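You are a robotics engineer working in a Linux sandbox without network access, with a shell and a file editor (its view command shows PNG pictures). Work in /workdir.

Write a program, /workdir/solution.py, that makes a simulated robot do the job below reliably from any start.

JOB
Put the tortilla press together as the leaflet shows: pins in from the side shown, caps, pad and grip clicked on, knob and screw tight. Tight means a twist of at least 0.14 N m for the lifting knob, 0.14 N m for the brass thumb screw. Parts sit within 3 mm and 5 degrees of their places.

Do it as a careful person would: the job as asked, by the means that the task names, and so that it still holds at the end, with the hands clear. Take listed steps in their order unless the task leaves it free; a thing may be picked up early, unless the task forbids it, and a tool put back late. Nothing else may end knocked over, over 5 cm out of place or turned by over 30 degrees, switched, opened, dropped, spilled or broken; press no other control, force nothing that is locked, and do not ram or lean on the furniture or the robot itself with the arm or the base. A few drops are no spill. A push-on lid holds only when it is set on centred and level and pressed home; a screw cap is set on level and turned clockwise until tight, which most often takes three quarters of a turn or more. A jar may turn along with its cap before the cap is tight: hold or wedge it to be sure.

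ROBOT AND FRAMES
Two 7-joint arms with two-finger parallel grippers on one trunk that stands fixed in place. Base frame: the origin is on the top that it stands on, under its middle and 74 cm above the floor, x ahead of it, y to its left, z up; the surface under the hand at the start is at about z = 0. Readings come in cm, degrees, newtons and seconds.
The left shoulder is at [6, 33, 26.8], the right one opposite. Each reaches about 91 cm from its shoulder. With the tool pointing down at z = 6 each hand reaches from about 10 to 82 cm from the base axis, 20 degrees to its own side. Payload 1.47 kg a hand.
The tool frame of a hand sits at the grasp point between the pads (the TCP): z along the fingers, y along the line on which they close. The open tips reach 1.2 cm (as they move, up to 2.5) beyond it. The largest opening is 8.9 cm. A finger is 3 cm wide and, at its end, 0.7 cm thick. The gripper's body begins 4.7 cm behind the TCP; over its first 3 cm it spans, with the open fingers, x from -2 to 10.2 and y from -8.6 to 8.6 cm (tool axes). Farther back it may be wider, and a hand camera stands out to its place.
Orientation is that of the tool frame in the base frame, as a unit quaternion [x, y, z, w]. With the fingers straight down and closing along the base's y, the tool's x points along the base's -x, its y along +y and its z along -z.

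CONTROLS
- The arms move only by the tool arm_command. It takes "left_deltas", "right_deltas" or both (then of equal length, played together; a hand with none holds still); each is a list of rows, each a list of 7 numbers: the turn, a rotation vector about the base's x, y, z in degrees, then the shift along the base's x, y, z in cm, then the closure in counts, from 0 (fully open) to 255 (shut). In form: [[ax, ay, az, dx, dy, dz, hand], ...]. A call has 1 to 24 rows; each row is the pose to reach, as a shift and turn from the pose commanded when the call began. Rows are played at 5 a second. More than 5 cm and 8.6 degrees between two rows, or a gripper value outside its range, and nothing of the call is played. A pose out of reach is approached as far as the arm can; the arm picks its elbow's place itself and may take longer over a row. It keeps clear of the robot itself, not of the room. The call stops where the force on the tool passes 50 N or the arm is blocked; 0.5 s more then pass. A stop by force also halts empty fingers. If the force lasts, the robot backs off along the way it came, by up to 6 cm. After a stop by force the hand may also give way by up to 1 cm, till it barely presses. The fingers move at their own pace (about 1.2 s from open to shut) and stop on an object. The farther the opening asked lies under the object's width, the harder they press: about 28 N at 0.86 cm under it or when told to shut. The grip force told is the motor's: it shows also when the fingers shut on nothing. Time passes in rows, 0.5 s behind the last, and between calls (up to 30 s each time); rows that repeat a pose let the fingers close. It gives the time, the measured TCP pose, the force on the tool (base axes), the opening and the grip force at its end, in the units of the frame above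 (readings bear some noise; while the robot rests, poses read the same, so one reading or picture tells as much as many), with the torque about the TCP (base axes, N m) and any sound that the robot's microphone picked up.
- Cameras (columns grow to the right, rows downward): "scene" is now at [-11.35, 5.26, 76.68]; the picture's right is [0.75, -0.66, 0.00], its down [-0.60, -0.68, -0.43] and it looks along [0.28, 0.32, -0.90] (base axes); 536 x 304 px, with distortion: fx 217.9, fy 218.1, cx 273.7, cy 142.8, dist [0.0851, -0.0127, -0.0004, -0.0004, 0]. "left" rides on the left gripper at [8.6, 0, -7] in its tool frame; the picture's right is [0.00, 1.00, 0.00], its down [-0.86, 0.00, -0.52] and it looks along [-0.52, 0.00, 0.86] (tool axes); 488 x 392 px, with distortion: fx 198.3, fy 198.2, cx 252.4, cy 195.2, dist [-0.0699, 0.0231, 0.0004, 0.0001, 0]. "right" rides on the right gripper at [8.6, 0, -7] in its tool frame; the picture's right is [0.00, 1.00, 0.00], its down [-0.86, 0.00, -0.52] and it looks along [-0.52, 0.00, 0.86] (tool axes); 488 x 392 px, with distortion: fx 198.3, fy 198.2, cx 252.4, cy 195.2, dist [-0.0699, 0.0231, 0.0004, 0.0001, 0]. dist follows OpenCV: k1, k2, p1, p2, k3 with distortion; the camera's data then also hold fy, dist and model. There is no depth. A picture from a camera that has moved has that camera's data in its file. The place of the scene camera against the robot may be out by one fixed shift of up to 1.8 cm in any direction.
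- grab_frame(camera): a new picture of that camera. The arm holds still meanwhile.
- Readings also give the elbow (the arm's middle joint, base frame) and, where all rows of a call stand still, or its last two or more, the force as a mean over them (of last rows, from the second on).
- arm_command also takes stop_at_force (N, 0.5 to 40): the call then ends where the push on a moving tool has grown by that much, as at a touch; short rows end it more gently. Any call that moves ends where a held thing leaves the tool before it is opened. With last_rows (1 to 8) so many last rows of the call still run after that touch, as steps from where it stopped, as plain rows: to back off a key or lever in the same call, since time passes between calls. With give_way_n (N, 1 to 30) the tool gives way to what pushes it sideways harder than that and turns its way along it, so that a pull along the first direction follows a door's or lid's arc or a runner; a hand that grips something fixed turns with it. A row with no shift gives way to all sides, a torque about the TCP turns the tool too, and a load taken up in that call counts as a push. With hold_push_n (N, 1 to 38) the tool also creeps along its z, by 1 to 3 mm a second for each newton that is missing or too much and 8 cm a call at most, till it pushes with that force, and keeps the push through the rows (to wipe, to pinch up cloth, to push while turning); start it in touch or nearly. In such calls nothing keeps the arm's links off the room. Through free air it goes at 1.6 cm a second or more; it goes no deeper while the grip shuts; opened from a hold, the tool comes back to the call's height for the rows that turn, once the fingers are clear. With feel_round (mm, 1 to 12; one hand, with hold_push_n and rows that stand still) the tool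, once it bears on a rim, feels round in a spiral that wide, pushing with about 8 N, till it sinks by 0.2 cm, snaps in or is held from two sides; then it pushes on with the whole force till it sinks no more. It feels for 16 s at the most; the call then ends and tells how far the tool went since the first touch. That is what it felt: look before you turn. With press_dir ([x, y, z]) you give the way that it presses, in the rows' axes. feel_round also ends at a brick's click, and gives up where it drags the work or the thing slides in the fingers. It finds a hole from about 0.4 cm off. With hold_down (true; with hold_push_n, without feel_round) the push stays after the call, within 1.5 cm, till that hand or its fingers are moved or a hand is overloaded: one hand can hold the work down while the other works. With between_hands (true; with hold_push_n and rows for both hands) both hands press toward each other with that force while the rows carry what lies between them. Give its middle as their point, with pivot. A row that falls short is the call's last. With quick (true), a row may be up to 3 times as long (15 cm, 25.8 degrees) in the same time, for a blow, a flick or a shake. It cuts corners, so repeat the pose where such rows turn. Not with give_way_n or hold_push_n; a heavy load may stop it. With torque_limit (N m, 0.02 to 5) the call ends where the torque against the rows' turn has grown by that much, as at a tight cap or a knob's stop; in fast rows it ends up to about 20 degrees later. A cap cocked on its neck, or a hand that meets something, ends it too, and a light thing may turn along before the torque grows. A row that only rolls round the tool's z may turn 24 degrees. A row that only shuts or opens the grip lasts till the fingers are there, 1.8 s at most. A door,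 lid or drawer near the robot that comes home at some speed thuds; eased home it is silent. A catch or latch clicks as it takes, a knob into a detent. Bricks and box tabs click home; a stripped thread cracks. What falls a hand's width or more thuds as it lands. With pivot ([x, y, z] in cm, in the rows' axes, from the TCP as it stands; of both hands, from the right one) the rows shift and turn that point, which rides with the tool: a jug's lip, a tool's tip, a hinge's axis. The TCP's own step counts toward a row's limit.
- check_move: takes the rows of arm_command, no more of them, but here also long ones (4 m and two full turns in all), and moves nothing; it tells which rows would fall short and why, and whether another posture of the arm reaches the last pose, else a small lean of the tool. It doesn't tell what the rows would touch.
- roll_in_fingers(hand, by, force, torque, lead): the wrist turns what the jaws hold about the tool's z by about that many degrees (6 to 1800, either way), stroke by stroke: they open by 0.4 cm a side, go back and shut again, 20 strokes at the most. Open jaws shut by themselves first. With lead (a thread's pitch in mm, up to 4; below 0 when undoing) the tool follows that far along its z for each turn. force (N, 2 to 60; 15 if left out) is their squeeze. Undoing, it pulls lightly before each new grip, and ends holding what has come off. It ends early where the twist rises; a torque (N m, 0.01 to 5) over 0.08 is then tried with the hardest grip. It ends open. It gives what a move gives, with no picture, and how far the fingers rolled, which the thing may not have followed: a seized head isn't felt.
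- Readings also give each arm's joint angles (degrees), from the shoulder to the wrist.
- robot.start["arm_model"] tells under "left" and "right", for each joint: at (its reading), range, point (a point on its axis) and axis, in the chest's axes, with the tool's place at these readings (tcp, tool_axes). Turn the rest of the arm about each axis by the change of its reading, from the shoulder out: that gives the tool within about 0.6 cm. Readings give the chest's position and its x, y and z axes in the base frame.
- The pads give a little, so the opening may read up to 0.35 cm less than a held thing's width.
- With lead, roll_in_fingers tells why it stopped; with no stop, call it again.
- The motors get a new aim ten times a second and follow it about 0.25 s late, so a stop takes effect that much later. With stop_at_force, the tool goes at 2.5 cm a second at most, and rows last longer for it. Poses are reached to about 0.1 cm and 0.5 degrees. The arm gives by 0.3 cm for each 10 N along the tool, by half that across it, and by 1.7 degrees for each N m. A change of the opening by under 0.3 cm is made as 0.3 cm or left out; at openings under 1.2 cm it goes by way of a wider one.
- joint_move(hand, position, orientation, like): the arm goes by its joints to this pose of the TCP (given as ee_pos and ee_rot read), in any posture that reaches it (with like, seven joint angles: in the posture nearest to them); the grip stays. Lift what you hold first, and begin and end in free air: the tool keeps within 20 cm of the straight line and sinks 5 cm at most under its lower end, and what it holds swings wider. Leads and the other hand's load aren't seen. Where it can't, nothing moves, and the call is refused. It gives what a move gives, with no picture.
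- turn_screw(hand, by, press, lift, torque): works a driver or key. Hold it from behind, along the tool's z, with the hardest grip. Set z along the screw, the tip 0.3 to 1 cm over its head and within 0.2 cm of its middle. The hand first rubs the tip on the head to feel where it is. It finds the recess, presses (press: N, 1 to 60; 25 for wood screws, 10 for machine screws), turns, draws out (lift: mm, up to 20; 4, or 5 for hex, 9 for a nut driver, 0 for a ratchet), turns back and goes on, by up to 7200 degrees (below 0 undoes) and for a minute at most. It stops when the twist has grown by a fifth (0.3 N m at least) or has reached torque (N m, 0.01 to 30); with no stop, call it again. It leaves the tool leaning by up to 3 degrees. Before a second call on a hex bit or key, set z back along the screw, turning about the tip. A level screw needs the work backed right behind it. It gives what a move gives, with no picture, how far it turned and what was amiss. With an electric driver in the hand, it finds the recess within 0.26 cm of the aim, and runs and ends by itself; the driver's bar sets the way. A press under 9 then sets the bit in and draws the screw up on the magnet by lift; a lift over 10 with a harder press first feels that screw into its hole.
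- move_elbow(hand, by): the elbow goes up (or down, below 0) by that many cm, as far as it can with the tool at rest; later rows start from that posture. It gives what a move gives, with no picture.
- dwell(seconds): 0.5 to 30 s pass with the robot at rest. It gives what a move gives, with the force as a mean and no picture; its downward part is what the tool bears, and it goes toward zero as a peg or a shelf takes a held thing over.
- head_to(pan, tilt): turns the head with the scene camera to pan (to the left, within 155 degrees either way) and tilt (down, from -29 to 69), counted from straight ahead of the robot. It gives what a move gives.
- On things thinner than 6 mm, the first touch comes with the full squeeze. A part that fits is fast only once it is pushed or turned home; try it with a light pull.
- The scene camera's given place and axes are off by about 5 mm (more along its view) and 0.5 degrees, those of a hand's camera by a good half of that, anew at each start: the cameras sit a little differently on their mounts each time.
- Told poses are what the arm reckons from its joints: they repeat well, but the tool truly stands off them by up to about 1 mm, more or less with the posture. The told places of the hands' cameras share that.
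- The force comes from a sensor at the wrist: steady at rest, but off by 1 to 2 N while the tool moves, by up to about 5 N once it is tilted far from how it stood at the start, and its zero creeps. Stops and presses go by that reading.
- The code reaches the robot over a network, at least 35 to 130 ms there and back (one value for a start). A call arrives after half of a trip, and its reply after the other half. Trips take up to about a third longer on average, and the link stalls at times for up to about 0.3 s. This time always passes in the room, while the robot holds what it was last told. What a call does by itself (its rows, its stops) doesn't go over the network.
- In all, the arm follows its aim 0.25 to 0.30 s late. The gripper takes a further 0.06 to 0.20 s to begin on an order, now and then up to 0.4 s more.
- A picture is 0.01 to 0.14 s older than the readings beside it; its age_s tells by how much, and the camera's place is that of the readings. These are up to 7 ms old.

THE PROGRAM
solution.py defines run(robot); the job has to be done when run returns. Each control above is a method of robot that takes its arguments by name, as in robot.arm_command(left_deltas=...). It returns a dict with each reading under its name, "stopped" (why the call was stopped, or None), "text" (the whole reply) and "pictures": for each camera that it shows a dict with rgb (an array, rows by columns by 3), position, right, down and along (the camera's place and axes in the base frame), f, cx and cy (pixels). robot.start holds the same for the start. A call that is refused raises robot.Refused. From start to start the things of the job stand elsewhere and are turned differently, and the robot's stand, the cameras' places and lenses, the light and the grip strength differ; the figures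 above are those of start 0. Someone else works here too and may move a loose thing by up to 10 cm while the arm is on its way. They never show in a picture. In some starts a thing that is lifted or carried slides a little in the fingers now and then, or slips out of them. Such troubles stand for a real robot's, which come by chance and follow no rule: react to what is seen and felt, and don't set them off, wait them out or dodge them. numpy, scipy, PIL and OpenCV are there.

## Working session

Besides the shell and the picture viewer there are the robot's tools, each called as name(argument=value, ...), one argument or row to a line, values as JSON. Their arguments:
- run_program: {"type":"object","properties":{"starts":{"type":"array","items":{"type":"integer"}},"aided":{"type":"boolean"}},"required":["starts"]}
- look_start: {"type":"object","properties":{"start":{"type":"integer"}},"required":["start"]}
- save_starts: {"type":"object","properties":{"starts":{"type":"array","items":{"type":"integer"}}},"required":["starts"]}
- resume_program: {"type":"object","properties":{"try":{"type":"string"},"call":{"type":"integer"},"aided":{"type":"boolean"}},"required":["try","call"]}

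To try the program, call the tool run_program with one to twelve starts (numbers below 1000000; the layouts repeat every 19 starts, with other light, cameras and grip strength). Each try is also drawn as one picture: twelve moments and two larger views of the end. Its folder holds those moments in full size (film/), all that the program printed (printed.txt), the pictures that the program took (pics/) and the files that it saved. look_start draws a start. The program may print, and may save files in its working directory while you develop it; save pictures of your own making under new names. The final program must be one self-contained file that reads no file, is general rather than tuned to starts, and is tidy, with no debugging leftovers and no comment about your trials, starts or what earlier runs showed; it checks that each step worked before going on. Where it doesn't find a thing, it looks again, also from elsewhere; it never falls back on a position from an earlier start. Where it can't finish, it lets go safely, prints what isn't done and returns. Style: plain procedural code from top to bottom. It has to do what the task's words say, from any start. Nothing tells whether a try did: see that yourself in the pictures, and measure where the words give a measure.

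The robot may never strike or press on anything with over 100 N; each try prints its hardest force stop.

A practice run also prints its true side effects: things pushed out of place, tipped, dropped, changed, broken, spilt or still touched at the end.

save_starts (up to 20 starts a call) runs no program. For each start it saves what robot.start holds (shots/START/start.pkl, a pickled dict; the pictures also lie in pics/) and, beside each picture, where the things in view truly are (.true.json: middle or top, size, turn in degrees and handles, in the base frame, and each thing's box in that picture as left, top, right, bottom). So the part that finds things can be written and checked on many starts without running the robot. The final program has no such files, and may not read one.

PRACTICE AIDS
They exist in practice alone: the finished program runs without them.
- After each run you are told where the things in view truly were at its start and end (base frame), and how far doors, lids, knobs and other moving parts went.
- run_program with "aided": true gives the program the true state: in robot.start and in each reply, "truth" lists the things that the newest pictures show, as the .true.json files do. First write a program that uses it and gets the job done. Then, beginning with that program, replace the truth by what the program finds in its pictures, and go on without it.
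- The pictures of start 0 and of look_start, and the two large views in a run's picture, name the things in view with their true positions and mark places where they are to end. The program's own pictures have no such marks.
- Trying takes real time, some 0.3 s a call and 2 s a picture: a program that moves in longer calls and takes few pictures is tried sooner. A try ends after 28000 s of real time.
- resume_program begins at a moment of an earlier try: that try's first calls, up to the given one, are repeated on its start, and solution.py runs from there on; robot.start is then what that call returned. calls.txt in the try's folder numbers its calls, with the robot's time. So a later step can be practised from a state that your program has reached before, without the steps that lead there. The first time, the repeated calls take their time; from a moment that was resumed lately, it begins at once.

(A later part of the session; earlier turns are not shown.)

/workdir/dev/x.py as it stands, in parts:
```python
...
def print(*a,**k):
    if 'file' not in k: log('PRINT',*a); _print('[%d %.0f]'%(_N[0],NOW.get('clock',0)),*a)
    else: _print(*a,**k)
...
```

run_program(
  starts=[152,153,154,155,156,157,158,159,160,161,162,163],
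)

```text
start 152: the program ran to its end; ended at 1043 s after 451 calls; force stops 0; side effects: none; picture: runs/068_start152/film.png
truly, at the start (base frame, cm): press base middle [36.5, 37.1, 2.4], turned -92.0 degrees; press liner middle [38.5, 62.0, 1.2], turned -91.0 degrees; top plate middle [8.0, 56.4, 1.6], turned -99.0 degrees; press lever middle [25.1, 22.0, 3.3], turned -96.0 degrees; hinge pin middle [14.0, 13.7, 2.1], turned 174.0 degrees; hinge pin middle [19.0, 13.2, 2.1], turned 174.0 degrees; pin cap middle [13.4, 6.6, 1.6], turned 174.0 degrees; pin cap middle [18.4, 6.1, 1.6], turned 174.0 degrees; lever pad middle [51.8, 4.6, 0.7], turned -106.0 degrees; lifting knob middle [46.7, 9.8, 1.5], turned -9.0 degrees; brass thumb screw middle [23.5, 9.2, 2.1], turned 122.0 degrees; lever grip middle [31.4, 14.6, 1.9], turned -96.0 degrees; sausage slice middle [42.0, -2.7, 1.5], turned -82.0 degrees; sausage slice middle [35.5, -2.7, 1.5], turned -90.0 degrees; cheese cube middle [42.0, -8.7, 1.7], turned -82.0 degrees; long tasting plate middle [35.5, -5.5, 0.4], turned -90.0 degrees
truly, at the end (base frame, cm): press base middle [36.5, 37.1, 2.4], turned -92.0 degrees; press liner middle [36.4, 35.6, 3.4], turned -91.0 degrees; top plate middle [37.9, 37.0, 4.0], turned -91.0 degrees; press lever middle [36.0, 37.1, 4.9], turned -92.0 degrees; hinge pin middle [26.9, 37.8, 3.5], turned 178.0 degrees; pin cap middle [26.7, 33.6, 3.6], turned 178.0 degrees; pin cap middle [45.9, 32.9, 3.5], turned 178.0 degrees; lever pad middle [36.4, 37.0, 5.4], turned -67.0 degrees; lifting knob middle [34.3, 42.1, 5.2], turned 157.0 degrees; brass thumb screw middle [34.1, 32.1, 4.8], turned -179.0 degrees; lever grip middle [43.3, 36.9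, 6.8], turned -92.0 degrees; skewer leaflet middle [63.4, -27.0, 13.3], turned -90.0 degrees; skewer stand middle [37.5, -27.0, 1.5], turned -90.0 degrees; narrow tasting plate middle [39.0, -46.2, 0.4], turned -90.0 degrees; steel pick middle [22.3, -27.0, 5.8], turned -90.0 degrees; steel pick middle [22.3, -23.0, 5.8], turned -90.0 degrees
The press is put together.

start 153: the program ran to its end; ended at 1145 s after 509 calls; force stops 0; side effects: none; picture: runs/068_start153/film.png
truly, at the start (base frame, cm): press base middle [30.2, 26.7, 2.4], turned -85.0 degrees; press liner middle [40.4, 49.4, 1.2], turned -92.0 degrees; top plate middle [19.5, 47.5, 1.6], turned 9.0 degrees; press lever middle [28.8, 10.9, 3.3], turned -93.0 degrees; hinge pin middle [18.1, 2.2, 2.1], turned 177.0 degrees; hinge pin middle [23.1, 1.9, 2.1], turned 177.0 degrees; pin cap middle [17.7, -4.9, 1.6], turned 177.0 degrees; pin cap middle [22.7, -5.2, 1.6], turned 177.0 degrees; lever pad middle [47.5, 19.0, 0.7], turned -90.0 degrees; lifting knob middle [48.2, -0.8, 1.5], turned 64.0 degrees; brass thumb screw middle [28.3, -4.5, 2.1], turned 139.0 degrees; lever grip middle [35.3, 3.8, 1.9], turned -93.0 degrees; sausage slice middle [42.0, -12.7, 1.5], turned -82.0 degrees; sausage slice middle [35.5, -12.7, 1.5], turned -90.0 degrees; cheese cube middle [42.0, -18.7, 1.7], turned -82.0 degrees; long tasting plate middle [35.5, -15.5, 0.4], turned -90.0 degrees
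truly, at the end (base frame, cm): press base middle [33.4, 26.8, 2.4], turned -94.0 degrees; press liner middle [33.4, 25.3, 3.4], turned -94.0 degrees; top plate middle [34.8, 26.7, 4.0], turned -95.0 degrees; press lever middle [33.0, 26.7, 4.9], turned -94.0 degrees; hinge pin middle [23.8, 27.8, 3.5], turned 177.0 degrees; pin cap middle [23.5, 23.6, 3.6], turned 177.0 degrees; lever pad middle [33.3, 26.8, 5.4], turned -148.0 degrees; lifting knob middle [31.5, 32.0, 5.2], turned 141.0 degrees; brass thumb screw middle [30.7, 22.0, 4.8], turned 89.0 degrees; lever grip middle [40.2, 26.2, 6.8], turned -94.0 degrees; skewer leaflet middle [63.4, -37.0, 13.3], turned -90.0 degrees; skewer stand middle [37.5, -37.0, 1.5], turned -90.0 degrees; cheese cube middle [42.0, -18.7, 1.7], turned -82.0 degrees; steel pick middle [22.3, -33.0, 5.8], turned -90.0 degrees; steel pick middle [22.3, -37.0, 5.8], turned -90.0 degrees; steel pick middle [22.3, -41.0, 5.8], turned -90.0 degrees
liner: the liner has slipped out of the fingers
knob: the knob is not where it was
The press is put together.

start 154: the program ran to its end; ended at 1083 s after 465 calls; force stops 0; side effects: none; picture: runs/068_start154/film.png
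truly, at the start (base frame, cm): press base middle [27.3, 28.8, 2.4], turned 102.0 degrees; press liner middle [39.6, 52.0, 1.2], turned -97.0 degrees; press lever middle [36.2, 12.1, 3.3], turned -89.0 degrees; hinge pin middle [26.2, 2.6, 2.1], turned -179.0 degrees; hinge pin middle [31.2, 2.6, 2.1], turned -179.0 degrees; pin cap middle [26.4, -4.5, 1.6], turned -179.0 degrees; pin cap middle [31.4, -4.4, 1.6], turned -179.0 degrees; lever pad middle [52.4, -10.4, 0.7], turned 86.0 degrees; lifting knob middle [19.1, 8.4, 1.5], turned 16.0 degrees; brass thumb screw middle [45.0, 28.5, 1.3], turned -1.0 degrees; lever grip middle [43.3, 5.5, 1.9], turned -89.0 degrees; parts board middle [37.6, 4.6, 2.6], turned -89.0 degrees; press leaflet middle [63.4, 27.5, 13.3], turned -90.0 degrees; rubber pad middle [21.9, 47.9, 0.1], turned -80.0 degrees; sausage slice middle [35.5, -12.7, 1.5], turned -90.0 degrees; sausage slice middle [42.0, -12.7, 1.5], turned -82.0 degrees
truly, at the end (base frame, cm): press base middle [35.3, 38.1, 2.4], turned 118.0 degrees; press liner middle [34.5, 39.2, 3.4], turned 119.0 degrees; top plate middle [33.9, 37.3, 4.0], turned 118.0 degrees; press lever middle [35.7, 38.3, 4.9], turned 118.0 degrees; hinge pin middle [44.0, 42.2, 3.5], turned -153.0 degrees; hinge pin middle [27.0, 33.2, 3.5], turned -152.0 degrees; pin cap middle [42.0, 46.0, 3.6], turned -153.0 degrees; pin cap middle [25.0, 36.9, 3.5], turned -152.0 degrees; lever pad middle [35.2, 38.0, 5.4], turned 107.0 degrees; lifting knob middle [39.6, 34.6, 5.2], turned 109.0 degrees; brass thumb screw middle [34.8, 43.4, 4.8], turned 57.0 degrees; lever grip middle [29.2, 34.9, 6.8], turned 118.0 degrees; skewer leaflet middle [63.4, -37.0, 13.3], turned -90.0 degrees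; skewer stand middle [37.5, -37.0, 1.5], turned -90.0 degrees; cheese cube middle [42.0, -18.7, 1.7], turned -82.0 degrees; steel pick middle [22.3, -37.0, 5.8], turned -90.0 degrees
knob: the knob is not where it was
The press is put together.

start 155: the program ran to its end; ended at 1124 s after 464 calls; force stops 1, the hardest at 53 N; side effects: none; picture: runs/068_start155/film.png
truly, at the start (base frame, cm): press base middle [31.9, 35.1, 2.4], turned -92.0 degrees; press liner middle [36.9, 62.3, 1.2], turned -12.0 degrees; top plate middle [8.8, 59.1, 1.6], turned 179.0 degrees; press lever middle [35.2, 21.0, 3.3], turned -93.0 degrees; hinge pin middle [24.6, 12.1, 2.1], turned 177.0 degrees; hinge pin middle [29.6, 11.9, 2.1], turned 177.0 degrees; pin cap middle [24.4, 5.0, 1.6], turned 177.0 degrees; pin cap middle [29.4, 4.8, 1.6], turned 177.0 degrees; lever pad middle [13.6, 4.2, 0.7], turned -77.0 degrees; lifting knob middle [48.3, 28.8, 1.5], turned 11.0 degrees; brass thumb screw middle [16.2, 12.5, 1.3], turned 133.0 degrees; lever grip middle [41.8, 14.0, 1.9], turned -93.0 degrees; sausage slice middle [42.0, -2.7, 1.5], turned -82.0 degrees; cheese cube middle [42.0, -8.7, 1.7], turned -82.0 degrees; sausage slice middle [35.5, -2.7, 1.5], turned -90.0 degrees; cheese cube middle [35.5, -8.7, 1.7], turned -90.0 degrees
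truly, at the end (base frame, cm): press base middle [32.8, 35.4, 2.4], turned -91.0 degrees; press liner middle [32.9, 33.8, 3.4], turned -91.0 degrees; top plate middle [34.4, 35.4, 4.0], turned -91.0 degrees; press lever middle [32.4, 35.4, 4.9], turned -91.0 degrees; hinge pin middle [23.2, 35.9, 3.5], turned 179.0 degrees; hinge pin middle [42.5, 35.7, 3.5], turned 180.0 degrees; pin cap middle [23.2, 31.6, 3.6], turned 179.0 degrees; pin cap middle [42.5, 31.4, 3.6], turned -180.0 degrees; lever pad middle [32.9, 35.4, 5.4], turned 5.0 degrees; lifting knob middle [30.8, 40.4, 5.2], turned -166.0 degrees; brass thumb screw middle [30.6, 30.4, 4.8], turned -155.0 degrees; lever grip middle [39.7, 35.3, 6.8], turned -91.0 degrees; skewer leaflet middle [63.4, -27.0, 13.3], turned -90.0 degrees; skewer stand middle [37.5, -27.0, 1.5], turned -90.0 degrees; narrow tasting plate middle [39.0, -46.2, 0.4], turned -90.0 degrees; steel pick middle [22.3, -31.0, 5.8], turned -90.0 degrees
The press is put together.

start 156: the program ran to its end; ended at 1015 s after 444 calls; force stops 0; side effects: none; picture: runs/068_start156/film.png
truly, at the start (base frame, cm): press base middle [37.0, 27.6, 2.4], turned 74.0 degrees; press liner middle [45.0, 50.4, 1.2], turned 90.0 degrees; top plate middle [23.3, 52.1, 1.6], turned 134.0 degrees; press lever middle [31.7, 11.8, 3.3], turned -92.0 degrees; hinge pin middle [21.2, 2.9, 2.1], turned 178.0 degrees; hinge pin middle [26.2, 2.7, 2.1], turned 178.0 degrees; pin cap middle [21.0, -4.2, 1.6], turned 178.0 degrees; pin cap middle [26.0, -4.4, 1.6], turned 178.0 degrees; lever pad middle [36.4, -4.2, 1.5], turned -50.0 degrees; lifting knob middle [12.1, 0.8, 1.5], turned -13.0 degrees; brass thumb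 screw middle [51.4, -8.2, 1.3], turned -174.0 degrees; lever grip middle [38.4, 4.9, 1.9], turned -92.0 degrees; parts board middle [32.7, 4.3, 2.6], turned -92.0 degrees; sausage slice middle [42.0, -12.7, 1.5], turned -82.0 degrees; sausage slice middle [35.5, -12.7, 1.5], turned -90.0 degrees; rubber pad middle [25.1, 48.8, 0.1], turned -87.0 degrees
truly, at the end (base frame, cm): press base middle [38.5, 27.4, 2.4], turned 80.0 degrees; press liner middle [38.8, 28.9, 3.4], turned 80.0 degrees; top plate middle [37.0, 27.6, 4.0], turned 81.0 degrees; press lever middle [38.9, 27.3, 4.9], turned 80.0 degrees; hinge pin middle [47.9, 25.3, 3.5], turned -10.0 degrees; hinge pin middle [28.9, 28.7, 3.5], turned -10.0 degrees; pin cap middle [48.6, 29.5, 3.6], turned -10.0 degrees; lever pad middle [38.5, 27.4, 5.4], turned -99.0 degrees; lifting knob middle [39.8, 22.1, 5.2], turned 21.0 degrees; brass thumb screw middle [41.5, 32.0, 4.8], turned -129.0 degrees; lever grip middle [31.7, 28.6, 6.8], turned 80.0 degrees; skewer leaflet middle [63.4, -37.0, 13.3], turned -90.0 degrees; skewer stand middle [37.5, -37.0, 1.5], turned -90.0 degrees; cheese cube middle [42.0, -18.7, 1.7], turned -82.0 degrees; steel pick middle [22.3, -33.0, 5.8], turned -90.0 degrees; steel pick middle [22.3, -37.0, 5.8], turned -90.0 degrees
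The press is put together.

start 157: the program ran to its end; ended at 1005 s after 438 calls; force stops 0; side effects: none; picture: runs/068_start157/film.png
truly, at the start (base frame, cm): press base middle [35.5, 47.5, 2.4], turned 180.0 degrees; press liner middle [43.0, 73.4, 1.2], turned -90.0 degrees; top plate middle [10.6, 63.7, 1.6], turned -65.0 degrees; press lever middle [34.6, 30.4, 3.3], turned -87.0 degrees; hinge pin middle [24.9, 20.6, 2.1], turned -177.0 degrees; hinge pin middle [29.9, 20.8, 2.1], turned -177.0 degrees; pin cap middle [25.4, 13.5, 1.6], turned -177.0 degrees; pin cap middle [30.4, 13.8, 1.6], turned -177.0 degrees; lever pad middle [22.7, 44.9, 0.7], turned 9.0 degrees; lifting knob middle [35.8, 18.8, 2.3], turned 94.0 degrees; brass thumb screw middle [52.0, 16.9, 1.3], turned -136.0 degrees; lever grip middle [41.9, 24.2, 1.9], turned -87.0 degrees; sausage slice middle [35.5, 7.3, 1.5], turned -90.0 degrees; sausage slice middle [42.0, 7.3, 1.5], turned -82.0 degrees; cheese cube middle [35.5, 1.3, 1.7], turned -90.0 degrees; cheese cube middle [42.0, 1.3, 1.7], turned -82.0 degrees
truly, at the end (base frame, cm): press base middle [35.5, 47.5, 2.4], turned 180.0 degrees; press liner middle [34.1, 47.5, 3.4], turned 180.0 degrees; top plate middle [35.5, 46.1, 4.0], turned -180.0 degrees; press lever middle [35.5, 47.9, 4.9], turned -180.0 degrees; hinge pin middle [36.0, 57.1, 3.5], turned 90.0 degrees; hinge pin middle [35.9, 37.9, 3.5], turned 90.0 degrees; pin cap middle [31.7, 57.1, 3.6], turned 91.0 degrees; pin cap middle [31.7, 37.9, 3.5], turned 91.0 degrees; lever pad middle [35.5, 47.5, 5.4], turned 11.0 degrees; lifting knob middle [40.5, 49.8, 5.2], turned 180.0 degrees; brass thumb screw middle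 [30.5, 49.7, 4.8], turned -132.0 degrees; lever grip middle [35.6, 40.6, 6.8], turned -180.0 degrees; narrow tasting plate middle [39.0, -36.2, 0.4], turned -90.0 degrees; skewer leaflet middle [63.4, -17.0, 13.3], turned -90.0 degrees; skewer stand middle [37.5, -17.0, 1.5], turned -90.0 degrees; steel pick middle [22.3, -21.0, 5.8], turned -90.0 degrees
screw: the screw is not where it was
The press is put together.

start 158: the program ran to its end; ended at 1123 s after 497 calls; force stops 0; side effects: none; picture: runs/068_start158/film.png
truly, at the start (base frame, cm): press base middle [34.6, 30.3, 2.4], turned -93.0 degrees; press liner middle [41.2, 53.5, 1.2], turned 20.0 degrees; top plate middle [13.1, 52.6, 1.6], turned -100.0 degrees; press lever middle [35.3, 11.7, 3.3], turned -88.0 degrees; hinge pin middle [25.4, 2.0, 2.1], turned -178.0 degrees; hinge pin middle [30.4, 2.2, 2.1], turned -178.0 degrees; pin cap middle [25.7, -5.1, 1.6], turned -178.0 degrees; pin cap middle [30.7, -4.9, 1.6], turned -178.0 degrees; lever pad middle [49.3, 18.1, 0.7], turned 160.0 degrees; lifting knob middle [13.1, 10.5, 1.5], turned -124.0 degrees; brass thumb screw middle [34.8, 3.8, 2.1], turned -4.0 degrees; lever grip middle [42.5, 5.2, 1.9], turned -88.0 degrees; parts board middle [36.8, 4.2, 2.6], turned -88.0 degrees; rubber pad middle [21.3, 50.0, 0.1], turned -86.0 degrees; sausage slice middle [35.5, -12.7, 1.5], turned -90.0 degrees; sausage slice middle [42.0, -12.7, 1.5], turned -82.0 degrees
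truly, at the end (base frame, cm): press base middle [34.6, 30.3, 2.4], turned -93.0 degrees; press liner middle [34.5, 28.7, 3.4], turned -93.0 degrees; top plate middle [36.1, 30.2, 4.0], turned -94.0 degrees; press lever middle [34.1, 30.2, 4.9], turned -94.0 degrees; hinge pin middle [25.0, 31.2, 3.5], turned 177.0 degrees; pin cap middle [24.7, 27.0, 3.5], turned 179.0 degrees; pin cap middle [43.9, 25.8, 3.5], turned 176.0 degrees; lever pad middle [34.6, 30.3, 5.4], turned 112.0 degrees; lifting knob middle [32.7, 35.4, 5.2], turned -23.0 degrees; brass thumb screw middle [32.1, 25.4, 4.8], turned 15.0 degrees; lever grip middle [41.4, 29.8, 6.8], turned -94.0 degrees; skewer leaflet middle [63.4, -37.0, 13.3], turned -90.0 degrees; skewer stand middle [37.5, -37.0, 1.5], turned -90.0 degrees; cheese cube middle [42.0, -18.7, 1.7], turned -82.0 degrees; steel pick middle [22.3, -33.0, 5.8], turned -90.0 degrees; steel pick middle [22.3, -37.0, 5.8], turned -90.0 degrees
The press is put together.

start 159: the program ran to its end; ended at 1049 s after 446 calls; force stops 0; side effects: none; picture: runs/068_start159/film.png
truly, at the start (base frame, cm): press base middle [35.6, 35.3, 2.4], turned 87.0 degrees; press liner middle [30.6, 64.1, 1.3], turned -176.0 degrees; top plate middle [11.0, 57.2, 1.6], turned -92.0 degrees; press lever middle [32.7, 21.5, 3.3], turned -90.0 degrees; hinge pin middle [22.6, 12.2, 2.1], turned -180.0 degrees; hinge pin middle [27.6, 12.2, 2.1], turned -180.0 degrees; pin cap middle [22.6, 5.1, 1.6], turned 180.0 degrees; pin cap middle [27.6, 5.1, 1.6], turned 180.0 degrees; lever pad middle [54.0, 7.8, 0.7], turned 16.0 degrees; lifting knob middle [7.6, 12.0, 1.5], turned 177.0 degrees; brass thumb screw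 middle [17.0, 22.4, 1.3], turned -125.0 degrees; lever grip middle [39.7, 14.9, 1.9], turned -90.0 degrees; sausage slice middle [42.0, -2.7, 1.5], turned -82.0 degrees; sausage slice middle [35.5, -2.7, 1.5], turned -90.0 degrees; parts board middle [34.0, 14.0, 2.6], turned -90.0 degrees; cheese cube middle [42.0, -8.7, 1.7], turned -82.0 degrees
truly, at the end (base frame, cm): press base middle [38.2, 40.7, 2.4], turned 92.0 degrees; press liner middle [38.2, 42.3, 3.4], turned 92.0 degrees; top plate middle [36.7, 40.6, 4.0], turned 91.0 degrees; press lever middle [38.7, 40.7, 4.9], turned 92.0 degrees; hinge pin middle [47.9, 40.5, 3.5], turned 2.0 degrees; hinge pin middle [28.7, 39.9, 3.5], turned 2.0 degrees; pin cap middle [47.8, 44.8, 3.6], turned 2.0 degrees; lever pad middle [38.2, 40.6, 5.4], turned 56.0 degrees; lifting knob middle [40.5, 35.7, 5.2], turned -100.0 degrees; brass thumb screw middle [40.3, 45.7, 4.8], turned -14.0 degrees; lever grip middle [31.4, 40.4, 6.8], turned 92.0 degrees; skewer leaflet middle [63.4, -27.0, 13.3], turned -90.0 degrees; skewer stand middle [37.5, -27.0, 1.5], turned -90.0 degrees; narrow tasting plate middle [39.0, -46.2, 0.4], turned -90.0 degrees; steel pick middle [22.3, -31.0, 5.8], turned -90.0 degrees; steel pick middle [22.3, -27.0, 5.8], turned -90.0 degrees
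liner: the base is not where it was
The press is put together.

start 160: the program ran to its end; ended at 1085 s after 472 calls; force stops 0; side effects: none; picture: runs/068_start160/film.png
truly, at the start (base frame, cm): press base middle [22.6, 17.1, 2.4], turned -108.0 degrees; press liner middle [44.6, 38.5, 1.2], turned -92.0 degrees; top plate middle [23.6, 40.9, 1.6], turned -66.0 degrees; press lever middle [32.7, 1.5, 3.3], turned -90.0 degrees; hinge pin middle [22.6, -7.8, 2.1], turned -180.0 degrees; hinge pin middle [27.6, -7.8, 2.1], turned -180.0 degrees; pin cap middle [22.6, -14.9, 1.6], turned 180.0 degrees; pin cap middle [27.6, -14.9, 1.6], turned 180.0 degrees; lever pad middle [41.2, 10.2, 0.7], turned -128.0 degrees; lifting knob middle [11.1, -0.4, 1.5], turned -50.0 degrees; brass thumb screw middle [17.3, -19.0, 1.3], turned 159.0 degrees; lever grip middle [39.7, -5.2, 1.9], turned -90.0 degrees; sausage slice middle [42.0, -22.7, 1.5], turned -82.0 degrees; parts board middle [34.0, -6.0, 2.6], turned -90.0 degrees; sausage slice middle [35.5, -22.7, 1.5], turned -90.0 degrees; cheese cube middle [42.0, -28.7, 1.7], turned -82.0 degrees
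truly, at the end (base frame, cm): press base middle [31.9, 21.4, 2.4], turned -104.0 degrees; press liner middle [31.5, 19.9, 3.4], turned -105.0 degrees; top plate middle [33.2, 21.1, 4.0], turned -105.0 degrees; press lever middle [31.4, 21.6, 4.9], turned -104.0 degrees; hinge pin middle [22.7, 24.3, 3.5], turned 166.0 degrees; hinge pin middle [41.2, 19.5, 3.5], turned 166.0 degrees; pin cap middle [21.6, 20.1, 3.5], turned 166.0 degrees; pin cap middle [40.2, 15.3, 3.6], turned 166.0 degrees; lever pad middle [31.8, 21.5, 5.4], turned -128.0 degrees; lifting knob middle [30.9, 26.9, 5.2], turned -94.0 degrees; brass thumb screw middle [28.4, 17.2, 4.8], turned -121.0 degrees; lever grip middle [38.5, 19.8, 6.8], turned -104.0 degrees; skewer leaflet middle [63.4, -47.0, 13.3], turned -90.0 degrees; cheese cube middle [42.0, -28.7, 1.7], turned -82.0 degrees; cheese cube middle [35.5, -28.7, 1.7], turned -90.0 degrees; sausage slice middle [42.0, -22.7, 1.5], turned -82.0 degrees
The press is put together.

start 161: the program ran to its end; ended at 1002 s after 434 calls; force stops 0; side effects: none; picture: runs/068_start161/film.png
truly, at the start (base frame, cm): press base middle [33.0, 10.8, 2.4], turned -94.0 degrees; press liner middle [41.4, 30.1, 1.2], turned -88.0 degrees; top plate middle [21.9, 32.3, 1.6], turned 8.0 degrees; press lever middle [32.7, -8.5, 3.3], turned -90.0 degrees; hinge pin middle [22.6, -17.8, 2.1], turned -180.0 degrees; hinge pin middle [27.6, -17.8, 2.1], turned -180.0 degrees; pin cap middle [22.6, -24.9, 1.6], turned 180.0 degrees; pin cap middle [27.6, -24.9, 1.6], turned 180.0 degrees; lever pad middle [40.1, -25.9, 1.5], turned -162.0 degrees; lifting knob middle [7.7, 6.2, 1.5], turned -138.0 degrees; brass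 thumb screw middle [37.5, -3.0, 1.3], turned 48.0 degrees; lever grip middle [39.7, -15.1, 1.9], turned -90.0 degrees; parts board middle [34.0, -16.0, 2.6], turned -90.0 degrees; sausage slice middle [35.5, -32.7, 1.5], turned -90.0 degrees; press leaflet middle [63.4, 7.5, 13.3], turned -90.0 degrees; sausage slice middle [42.0, -32.7, 1.5], turned -82.0 degrees
truly, at the end (base frame, cm): press base middle [33.0, 10.8, 2.4], turned -94.0 degrees; press liner middle [32.8, 9.4, 3.4], turned -94.0 degrees; top plate middle [34.4, 10.7, 4.0], turned -93.0 degrees; press lever middle [32.5, 10.8, 4.9], turned -94.0 degrees; hinge pin middle [23.4, 11.9, 3.5], turned 176.0 degrees; hinge pin middle [42.6, 10.5, 3.5], turned 176.0 degrees; pin cap middle [23.1, 7.6, 3.5], turned -5.0 degrees; pin cap middle [42.2, 6.3, 3.5], turned 176.0 degrees; lever pad middle [32.9, 10.7, 5.4], turned -172.0 degrees; lifting knob middle [31.0, 15.9, 5.2], turned -91.0 degrees; brass thumb screw middle [30.4, 5.9, 4.8], turned 47.0 degrees; lever grip middle [39.8, 10.3, 6.8], turned -94.0 degrees; cheese cube middle [42.0, -38.7, 1.7], turned -82.0 degrees; sausage slice middle [42.0, -32.7, 1.5], turned -82.0 degrees; cheese cube middle [35.5, -38.7, 1.7], turned -90.0 degrees; sausage slice middle [35.5, -32.7, 1.5], turned -90.0 degrees
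The press is put together.

start 162: the program ran to its end; ended at 1689 s after 756 calls; force stops 0; side effects: none; picture: runs/068_start162/film.png
truly, at the start (base frame, cm): press base middle [26.1, 24.6, 2.4], turned -92.0 degrees; press liner middle [43.0, 49.0, 1.2], turned -89.0 degrees; top plate middle [19.9, 48.9, 1.6], turned -162.0 degrees; press lever middle [32.7, 11.5, 3.3], turned -90.0 degrees; hinge pin middle [22.6, 2.2, 2.1], turned -180.0 degrees; hinge pin middle [27.6, 2.2, 2.1], turned -180.0 degrees; pin cap middle [22.6, -4.9, 1.6], turned 180.0 degrees; pin cap middle [27.6, -4.9, 1.6], turned 180.0 degrees; lever pad middle [17.9, 5.3, 0.7], turned -3.0 degrees; lifting knob middle [43.6, 24.9, 1.5], turned -126.0 degrees; brass thumb screw middle [51.4, -3.1, 1.3], turned 124.0 degrees; lever grip middle [39.7, 4.9, 1.9], turned -90.0 degrees; parts board middle [34.0, 4.0, 2.6], turned -90.0 degrees; rubber pad middle [25.7, 54.1, 0.1], turned -63.0 degrees; sausage slice middle [42.0, -12.7, 1.5], turned -82.0 degrees; sausage slice middle [35.5, -12.7, 1.5], turned -90.0 degrees
truly, at the end (base frame, cm): press base middle [35.6, 35.7, 2.4], turned -94.0 degrees; press liner middle [35.4, 34.0, 3.4], turned -93.0 degrees; top plate middle [37.1, 35.6, 4.0], turned -93.0 degrees; press lever middle [35.2, 35.7, 4.9], turned -94.0 degrees; hinge pin middle [26.0, 36.7, 3.5], turned 176.0 degrees; pin cap middle [25.7, 32.4, 3.5], turned 176.0 degrees; lever pad middle [35.6, 35.7, 5.4], turned 74.0 degrees; lifting knob middle [33.7, 40.8, 5.2], turned -68.0 degrees; brass thumb screw middle [33.1, 30.8, 4.8], turned 159.0 degrees; lever grip middle [42.4, 35.2, 6.8], turned -94.0 degrees; skewer leaflet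 middle [63.4, -37.0, 13.3], turned -90.0 degrees; skewer stand middle [37.5, -37.0, 1.5], turned -90.0 degrees; cheese cube middle [42.0, -18.7, 1.7], turned -82.0 degrees; steel pick middle [22.3, -33.0, 5.8], turned -90.0 degrees; steel pick middle [22.3, -37.0, 5.8], turned -90.0 degrees; steel pick middle [22.3, -41.0, 5.8], turned -90.0 degrees
back cap: the back cap is not where it was
back cap: the back cap is held the wrong way round
front cap: the front cap is not on its seat
front cap: the front cap is not on its seat
The press is put together.

start 163: the program ran to its end; ended at 1140 s after 508 calls; force stops 0; side effects: none; picture: runs/068_start163/film.png
truly, at the start (base frame, cm): press base middle [25.5, 18.3, 2.4], turned -102.0 degrees; press liner middle [41.3, 41.6, 1.2], turned -66.0 degrees; top plate middle [20.8, 39.9, 1.6], turned 2.0 degrees; press lever middle [35.0, 2.5, 3.3], turned -85.0 degrees; hinge pin middle [25.7, -7.8, 2.1], turned -175.0 degrees; hinge pin middle [30.7, -7.3, 2.1], turned -175.0 degrees; pin cap middle [26.5, -14.8, 1.6], turned -175.0 degrees; pin cap middle [31.4, -14.3, 1.6], turned -175.0 degrees; lever pad middle [50.1, -3.9, 1.5], turned -179.0 degrees; lifting knob middle [20.2, -24.9, 1.5], turned 137.0 degrees; brass thumb screw middle [43.1, -17.4, 1.2], turned 11.0 degrees; lever grip middle [42.6, -3.5, 1.9], turned -85.0 degrees; sausage slice middle [42.0, -22.7, 1.5], turned -82.0 degrees; sausage slice middle [35.5, -22.7, 1.5], turned -90.0 degrees; cheese cube middle [42.0, -28.7, 1.7], turned -82.0 degrees; cheese cube middle [35.5, -28.7, 1.7], turned -90.0 degrees
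truly, at the end (base frame, cm): press base middle [31.4, 17.7, 2.4], turned -101.0 degrees; press liner middle [31.1, 16.3, 3.4], turned -101.0 degrees; top plate middle [32.8, 17.4, 4.0], turned -102.0 degrees; press lever middle [30.9, 17.8, 4.9], turned -102.0 degrees; hinge pin middle [22.0, 20.0, 3.5], turned 169.0 degrees; hinge pin middle [40.9, 16.2, 3.5], turned 168.0 degrees; pin cap middle [21.2, 15.9, 3.6], turned 172.0 degrees; pin cap middle [40.0, 12.0, 3.5], turned 169.0 degrees; lever pad middle [31.3, 17.7, 5.4], turned 61.0 degrees; lifting knob middle [30.2, 23.0, 5.2], turned 122.0 degrees; brass thumb screw middle [28.1, 13.2, 4.8], turned -116.0 degrees; lever grip middle [38.1, 16.3, 6.8], turned -102.0 degrees; skewer leaflet middle [63.4, -47.0, 13.3], turned -90.0 degrees; cheese cube middle [42.0, -28.7, 1.7], turned -82.0 degrees; cheese cube middle [35.5, -28.7, 1.7], turned -90.0 degrees; sausage slice middle [42.0, -22.7, 1.5], turned -82.0 degrees
The press is put together.
```

```bash
cd /workdir && python3 -c "
from PIL import Image, ImageDraw
import glob
W,H=326,262
rng=(152,153,156,158,159,162)
M=Image.new('RGB',(W*6,H*len(rng)))
for i,s in enumerate(rng):
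    fs=sorted(glob.glob(f'runs/068_start{s}/pics/*.png'))[-6:]
    for j,f in enumerate(fs):
        im=Image.open(f).convert('RGB').resize((W,H)); ImageDraw.Draw(im).text((5,5),str(s)+' '+f.split('/')[-1],fill=(255,255,0))
        M.paste(im,(j*W,i*H))
M.save('dev/end068.png')
"
python3 - <<'E'
import numpy as np
# end truth: base (x,y,yaw), liner, plate, lever (x,y,yaw), pad, knob, screw, grip (x,y)
R={152:[(36.5,37.1,-92),(36.4,35.6,-91),(37.9,37.0,-91),(36.0,37.1,-92),(36.4,37.0),(34.3,42.1),(34.1,32.1),(43.3,36.9)],
153:[(33.4,26.8,-94),(33.4,25.3,-94),(34.8,26.7,-95),(33.0,26.7,-94),(33.3,26.8),(31.5,32.0),(30.7,22.0),(40.2,26.2)],
154:[(35.3,38.1,118),(34.5,39.2,119),(33.9,37.3,118),(35.7,38.3,118),(35.2,38.0),(39.6,34.6),(34.8,43.4),(29.2,34.9)],
155:[(32.8,35.4,-91),(32.9,33.8,-91),(34.4,35.4,-91),(32.4,35.4,-91),(32.9,35.4),(30.8,40.4),(30.6,30.4),(39.7,35.3)],
156:[(38.5,27.4,80),(38.8,28.9,80),(37.0,27.6,81),(38.9,27.3,80),(38.5,27.4),(39.8,22.1),(41.5,32.0),(31.7,28.6)],
157:[(35.5,47.5,180),(34.1,47.5,180),(35.5,46.1,180),(35.5,47.9,180),(35.5,47.5),(40.5,49.8),(30.5,49.7),(35.6,40.6)],
158:[(34.6,30.3,-93),(34.5,28.7,-93),(36.1,30.2,-94),(34.1,30.2,-94),(34.6,30.3),(32.7,35.4),(32.1,25.4),(41.4,29.8)],
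159:[(38.2,40.7,92),(38.2,42.3,92),(36.7,40.6,91),(38.7,40.7,92),(38.2,40.6),(40.5,35.7),(40.3,45.7),(31.4,40.4)],
160:[(31.9,21.4,-104),(31.5,19.9,-105),(33.2,21.1,-105),(31.4,21.6,-104),(31.8,21.5),(30.9,26.9),(28.4,17.2),(38.5,19.8)],
161:[(33.0,10.8,-94),(32.8,9.4,-94),(34.4,10.7,-93),(32.5,10.8,-94),(32.9,10.7),(31.0,15.9),(30.4,5.9),(39.8,10.3)],
162:[(35.6,35.7,-94),(35.4,34.0,-93),(37.1,35.6,-93),(35.2,35.7,-94),(35.6,35.7),(33.7,40.8),(33.1,30.8),(42.4,35.2)],
163:[(31.4,17.7,-101),(31.1,16.3,-101),(32.8,17.4,-102),(30.9,17.8,-102),(31.3,17.7),(30.2,23.0),(28.1,13.2),(38.1,16.3)]}
A=[]
for s,r in R.items():
    a=np.radians(r[0][2]); M=np.array([[np.cos(a),np.sin(a)],[-np.sin(a),np.cos(a)]])
    A.append([M@(np.array(p[:2])-r[0][:2]) for p in r[1:]])
A=np.array(A); m=np.median(A,0)
np.set_printoptions(precision=2,suppress=True)
for i,n in enumerate('liner plate lever pad knob screw grip'.split()):
    print(n,m[i],'max spread',np.linalg.norm(A[:,i]-m[i],axis=1).max().round(2))
E
sed -n '/^SEATS/,/^$/p' solution.py; md5sum solution.py
```

```text
liner [ 1.52 -0.03] max spread 0.27
plate [-0.    1.47] max spread 0.15
lever [ 0.   -0.47] max spread 0.15
pad [0. 0.] max spread 0.14
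knob [-4.99 -2.23] max spread 0.16
screw [ 5.03 -2.23] max spread 0.22
grip [0.01 6.82] max spread 0.14
SEATS = {
    "liner": ("base", frame((0, 0, 2.2))),
    "plate": ("base", frame((0, 0, 2.55))),
    "back pin": ("base", frame((4.3, HINGE_Y, HINGE_Z), axes_about(-X, Z))),
    "back cap": ("base", frame((3.05, HINGE_Y, HINGE_Z), axes_about(X, Z))),
    "pad": ("plate", frame((0, 0, 2.16))),
    "knob": ("plate", frame((-5, -2.2, 1.12))),
    "screw": ("plate", frame((5, -2.2, 0.85))),
    "lever": ("base", frame((0, -HINGE_Y, HINGE_Z))),
    "front pin": ("base", frame((4.3, -HINGE_Y, HINGE_Z), axes_about(-X, Z))),
    "front cap": ("base", frame((3.05, -HINGE_Y, HINGE_Z), axes_about(X, Z))),
    "grip": ("lever", frame((0, 12.45, 3.25), axes_about(Y, Z))),
}
# The cradles of the parts board.
CRADLES = {
    "lever": frame((-7.55, -10.5, 2.0)),
    "grip": frame((-0.85, 1.8, 1.9), axes_about(Y, Z)),
    "back pin": frame((6.35, -6.42, 2.1), axes_about(-X, Z)),
    "front pin": frame((6.35, -11.42, 2.1), axes_about(-X, Z)),
    "back cap": frame((7.95, -6.42, 1.6), axes_about(X, Z)),
    "front cap": frame((7.95, -11.42, 1.6), axes_about(X, Z)),
}

d8d5b927922a6be24cd86623625ef741  solution.py
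```

View /workdir/dev/end068.png

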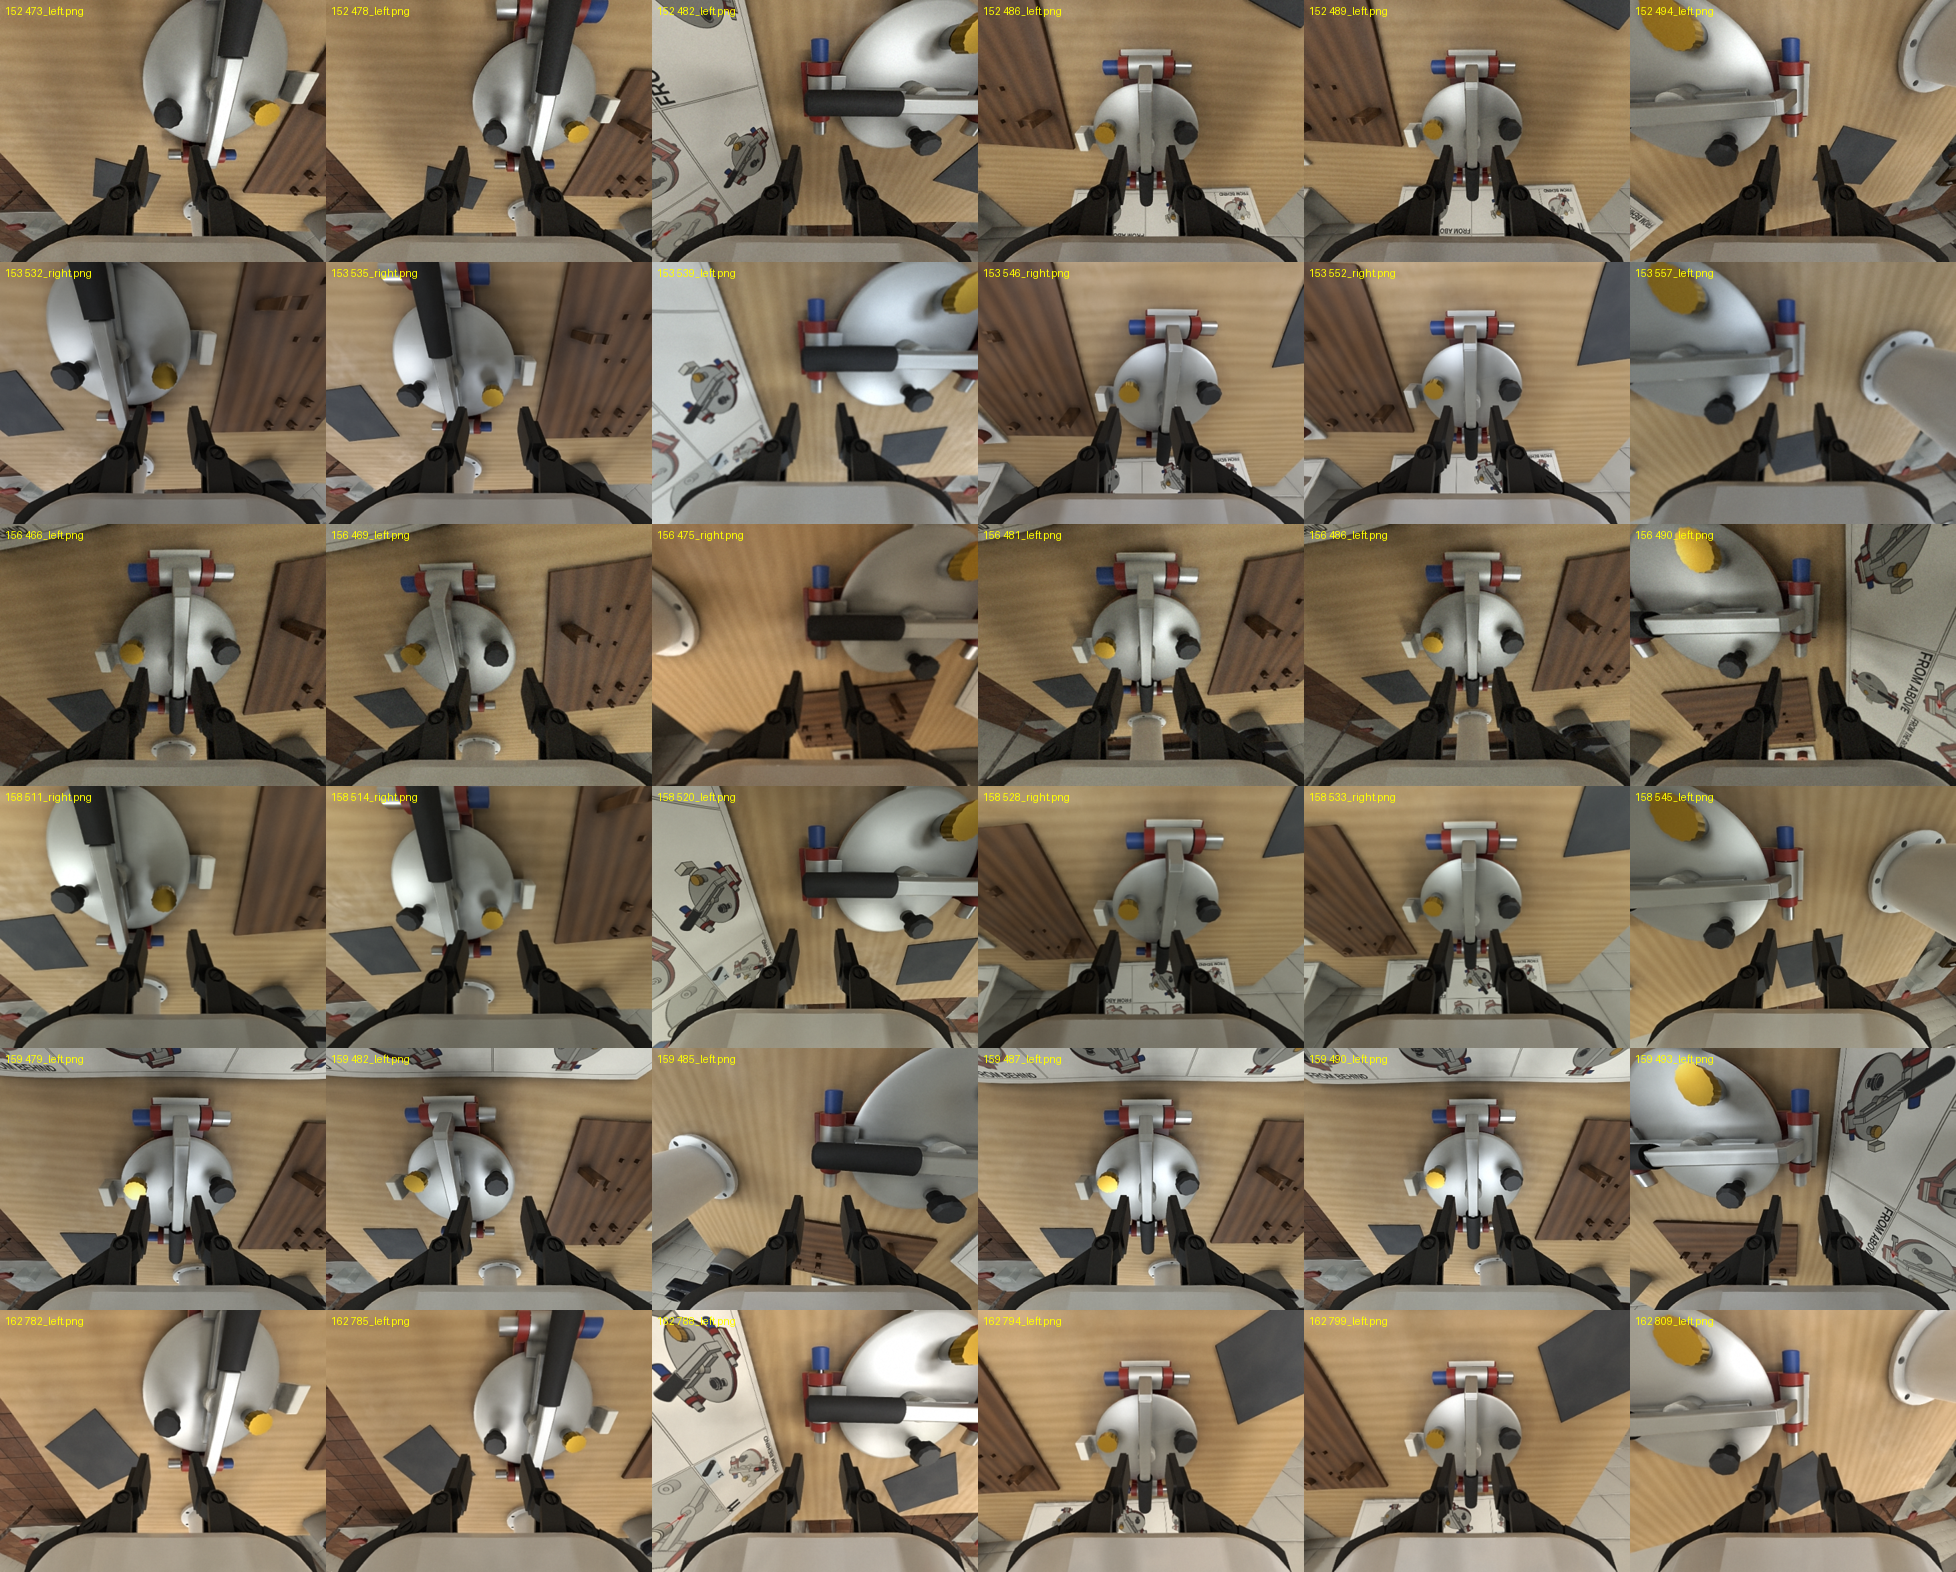

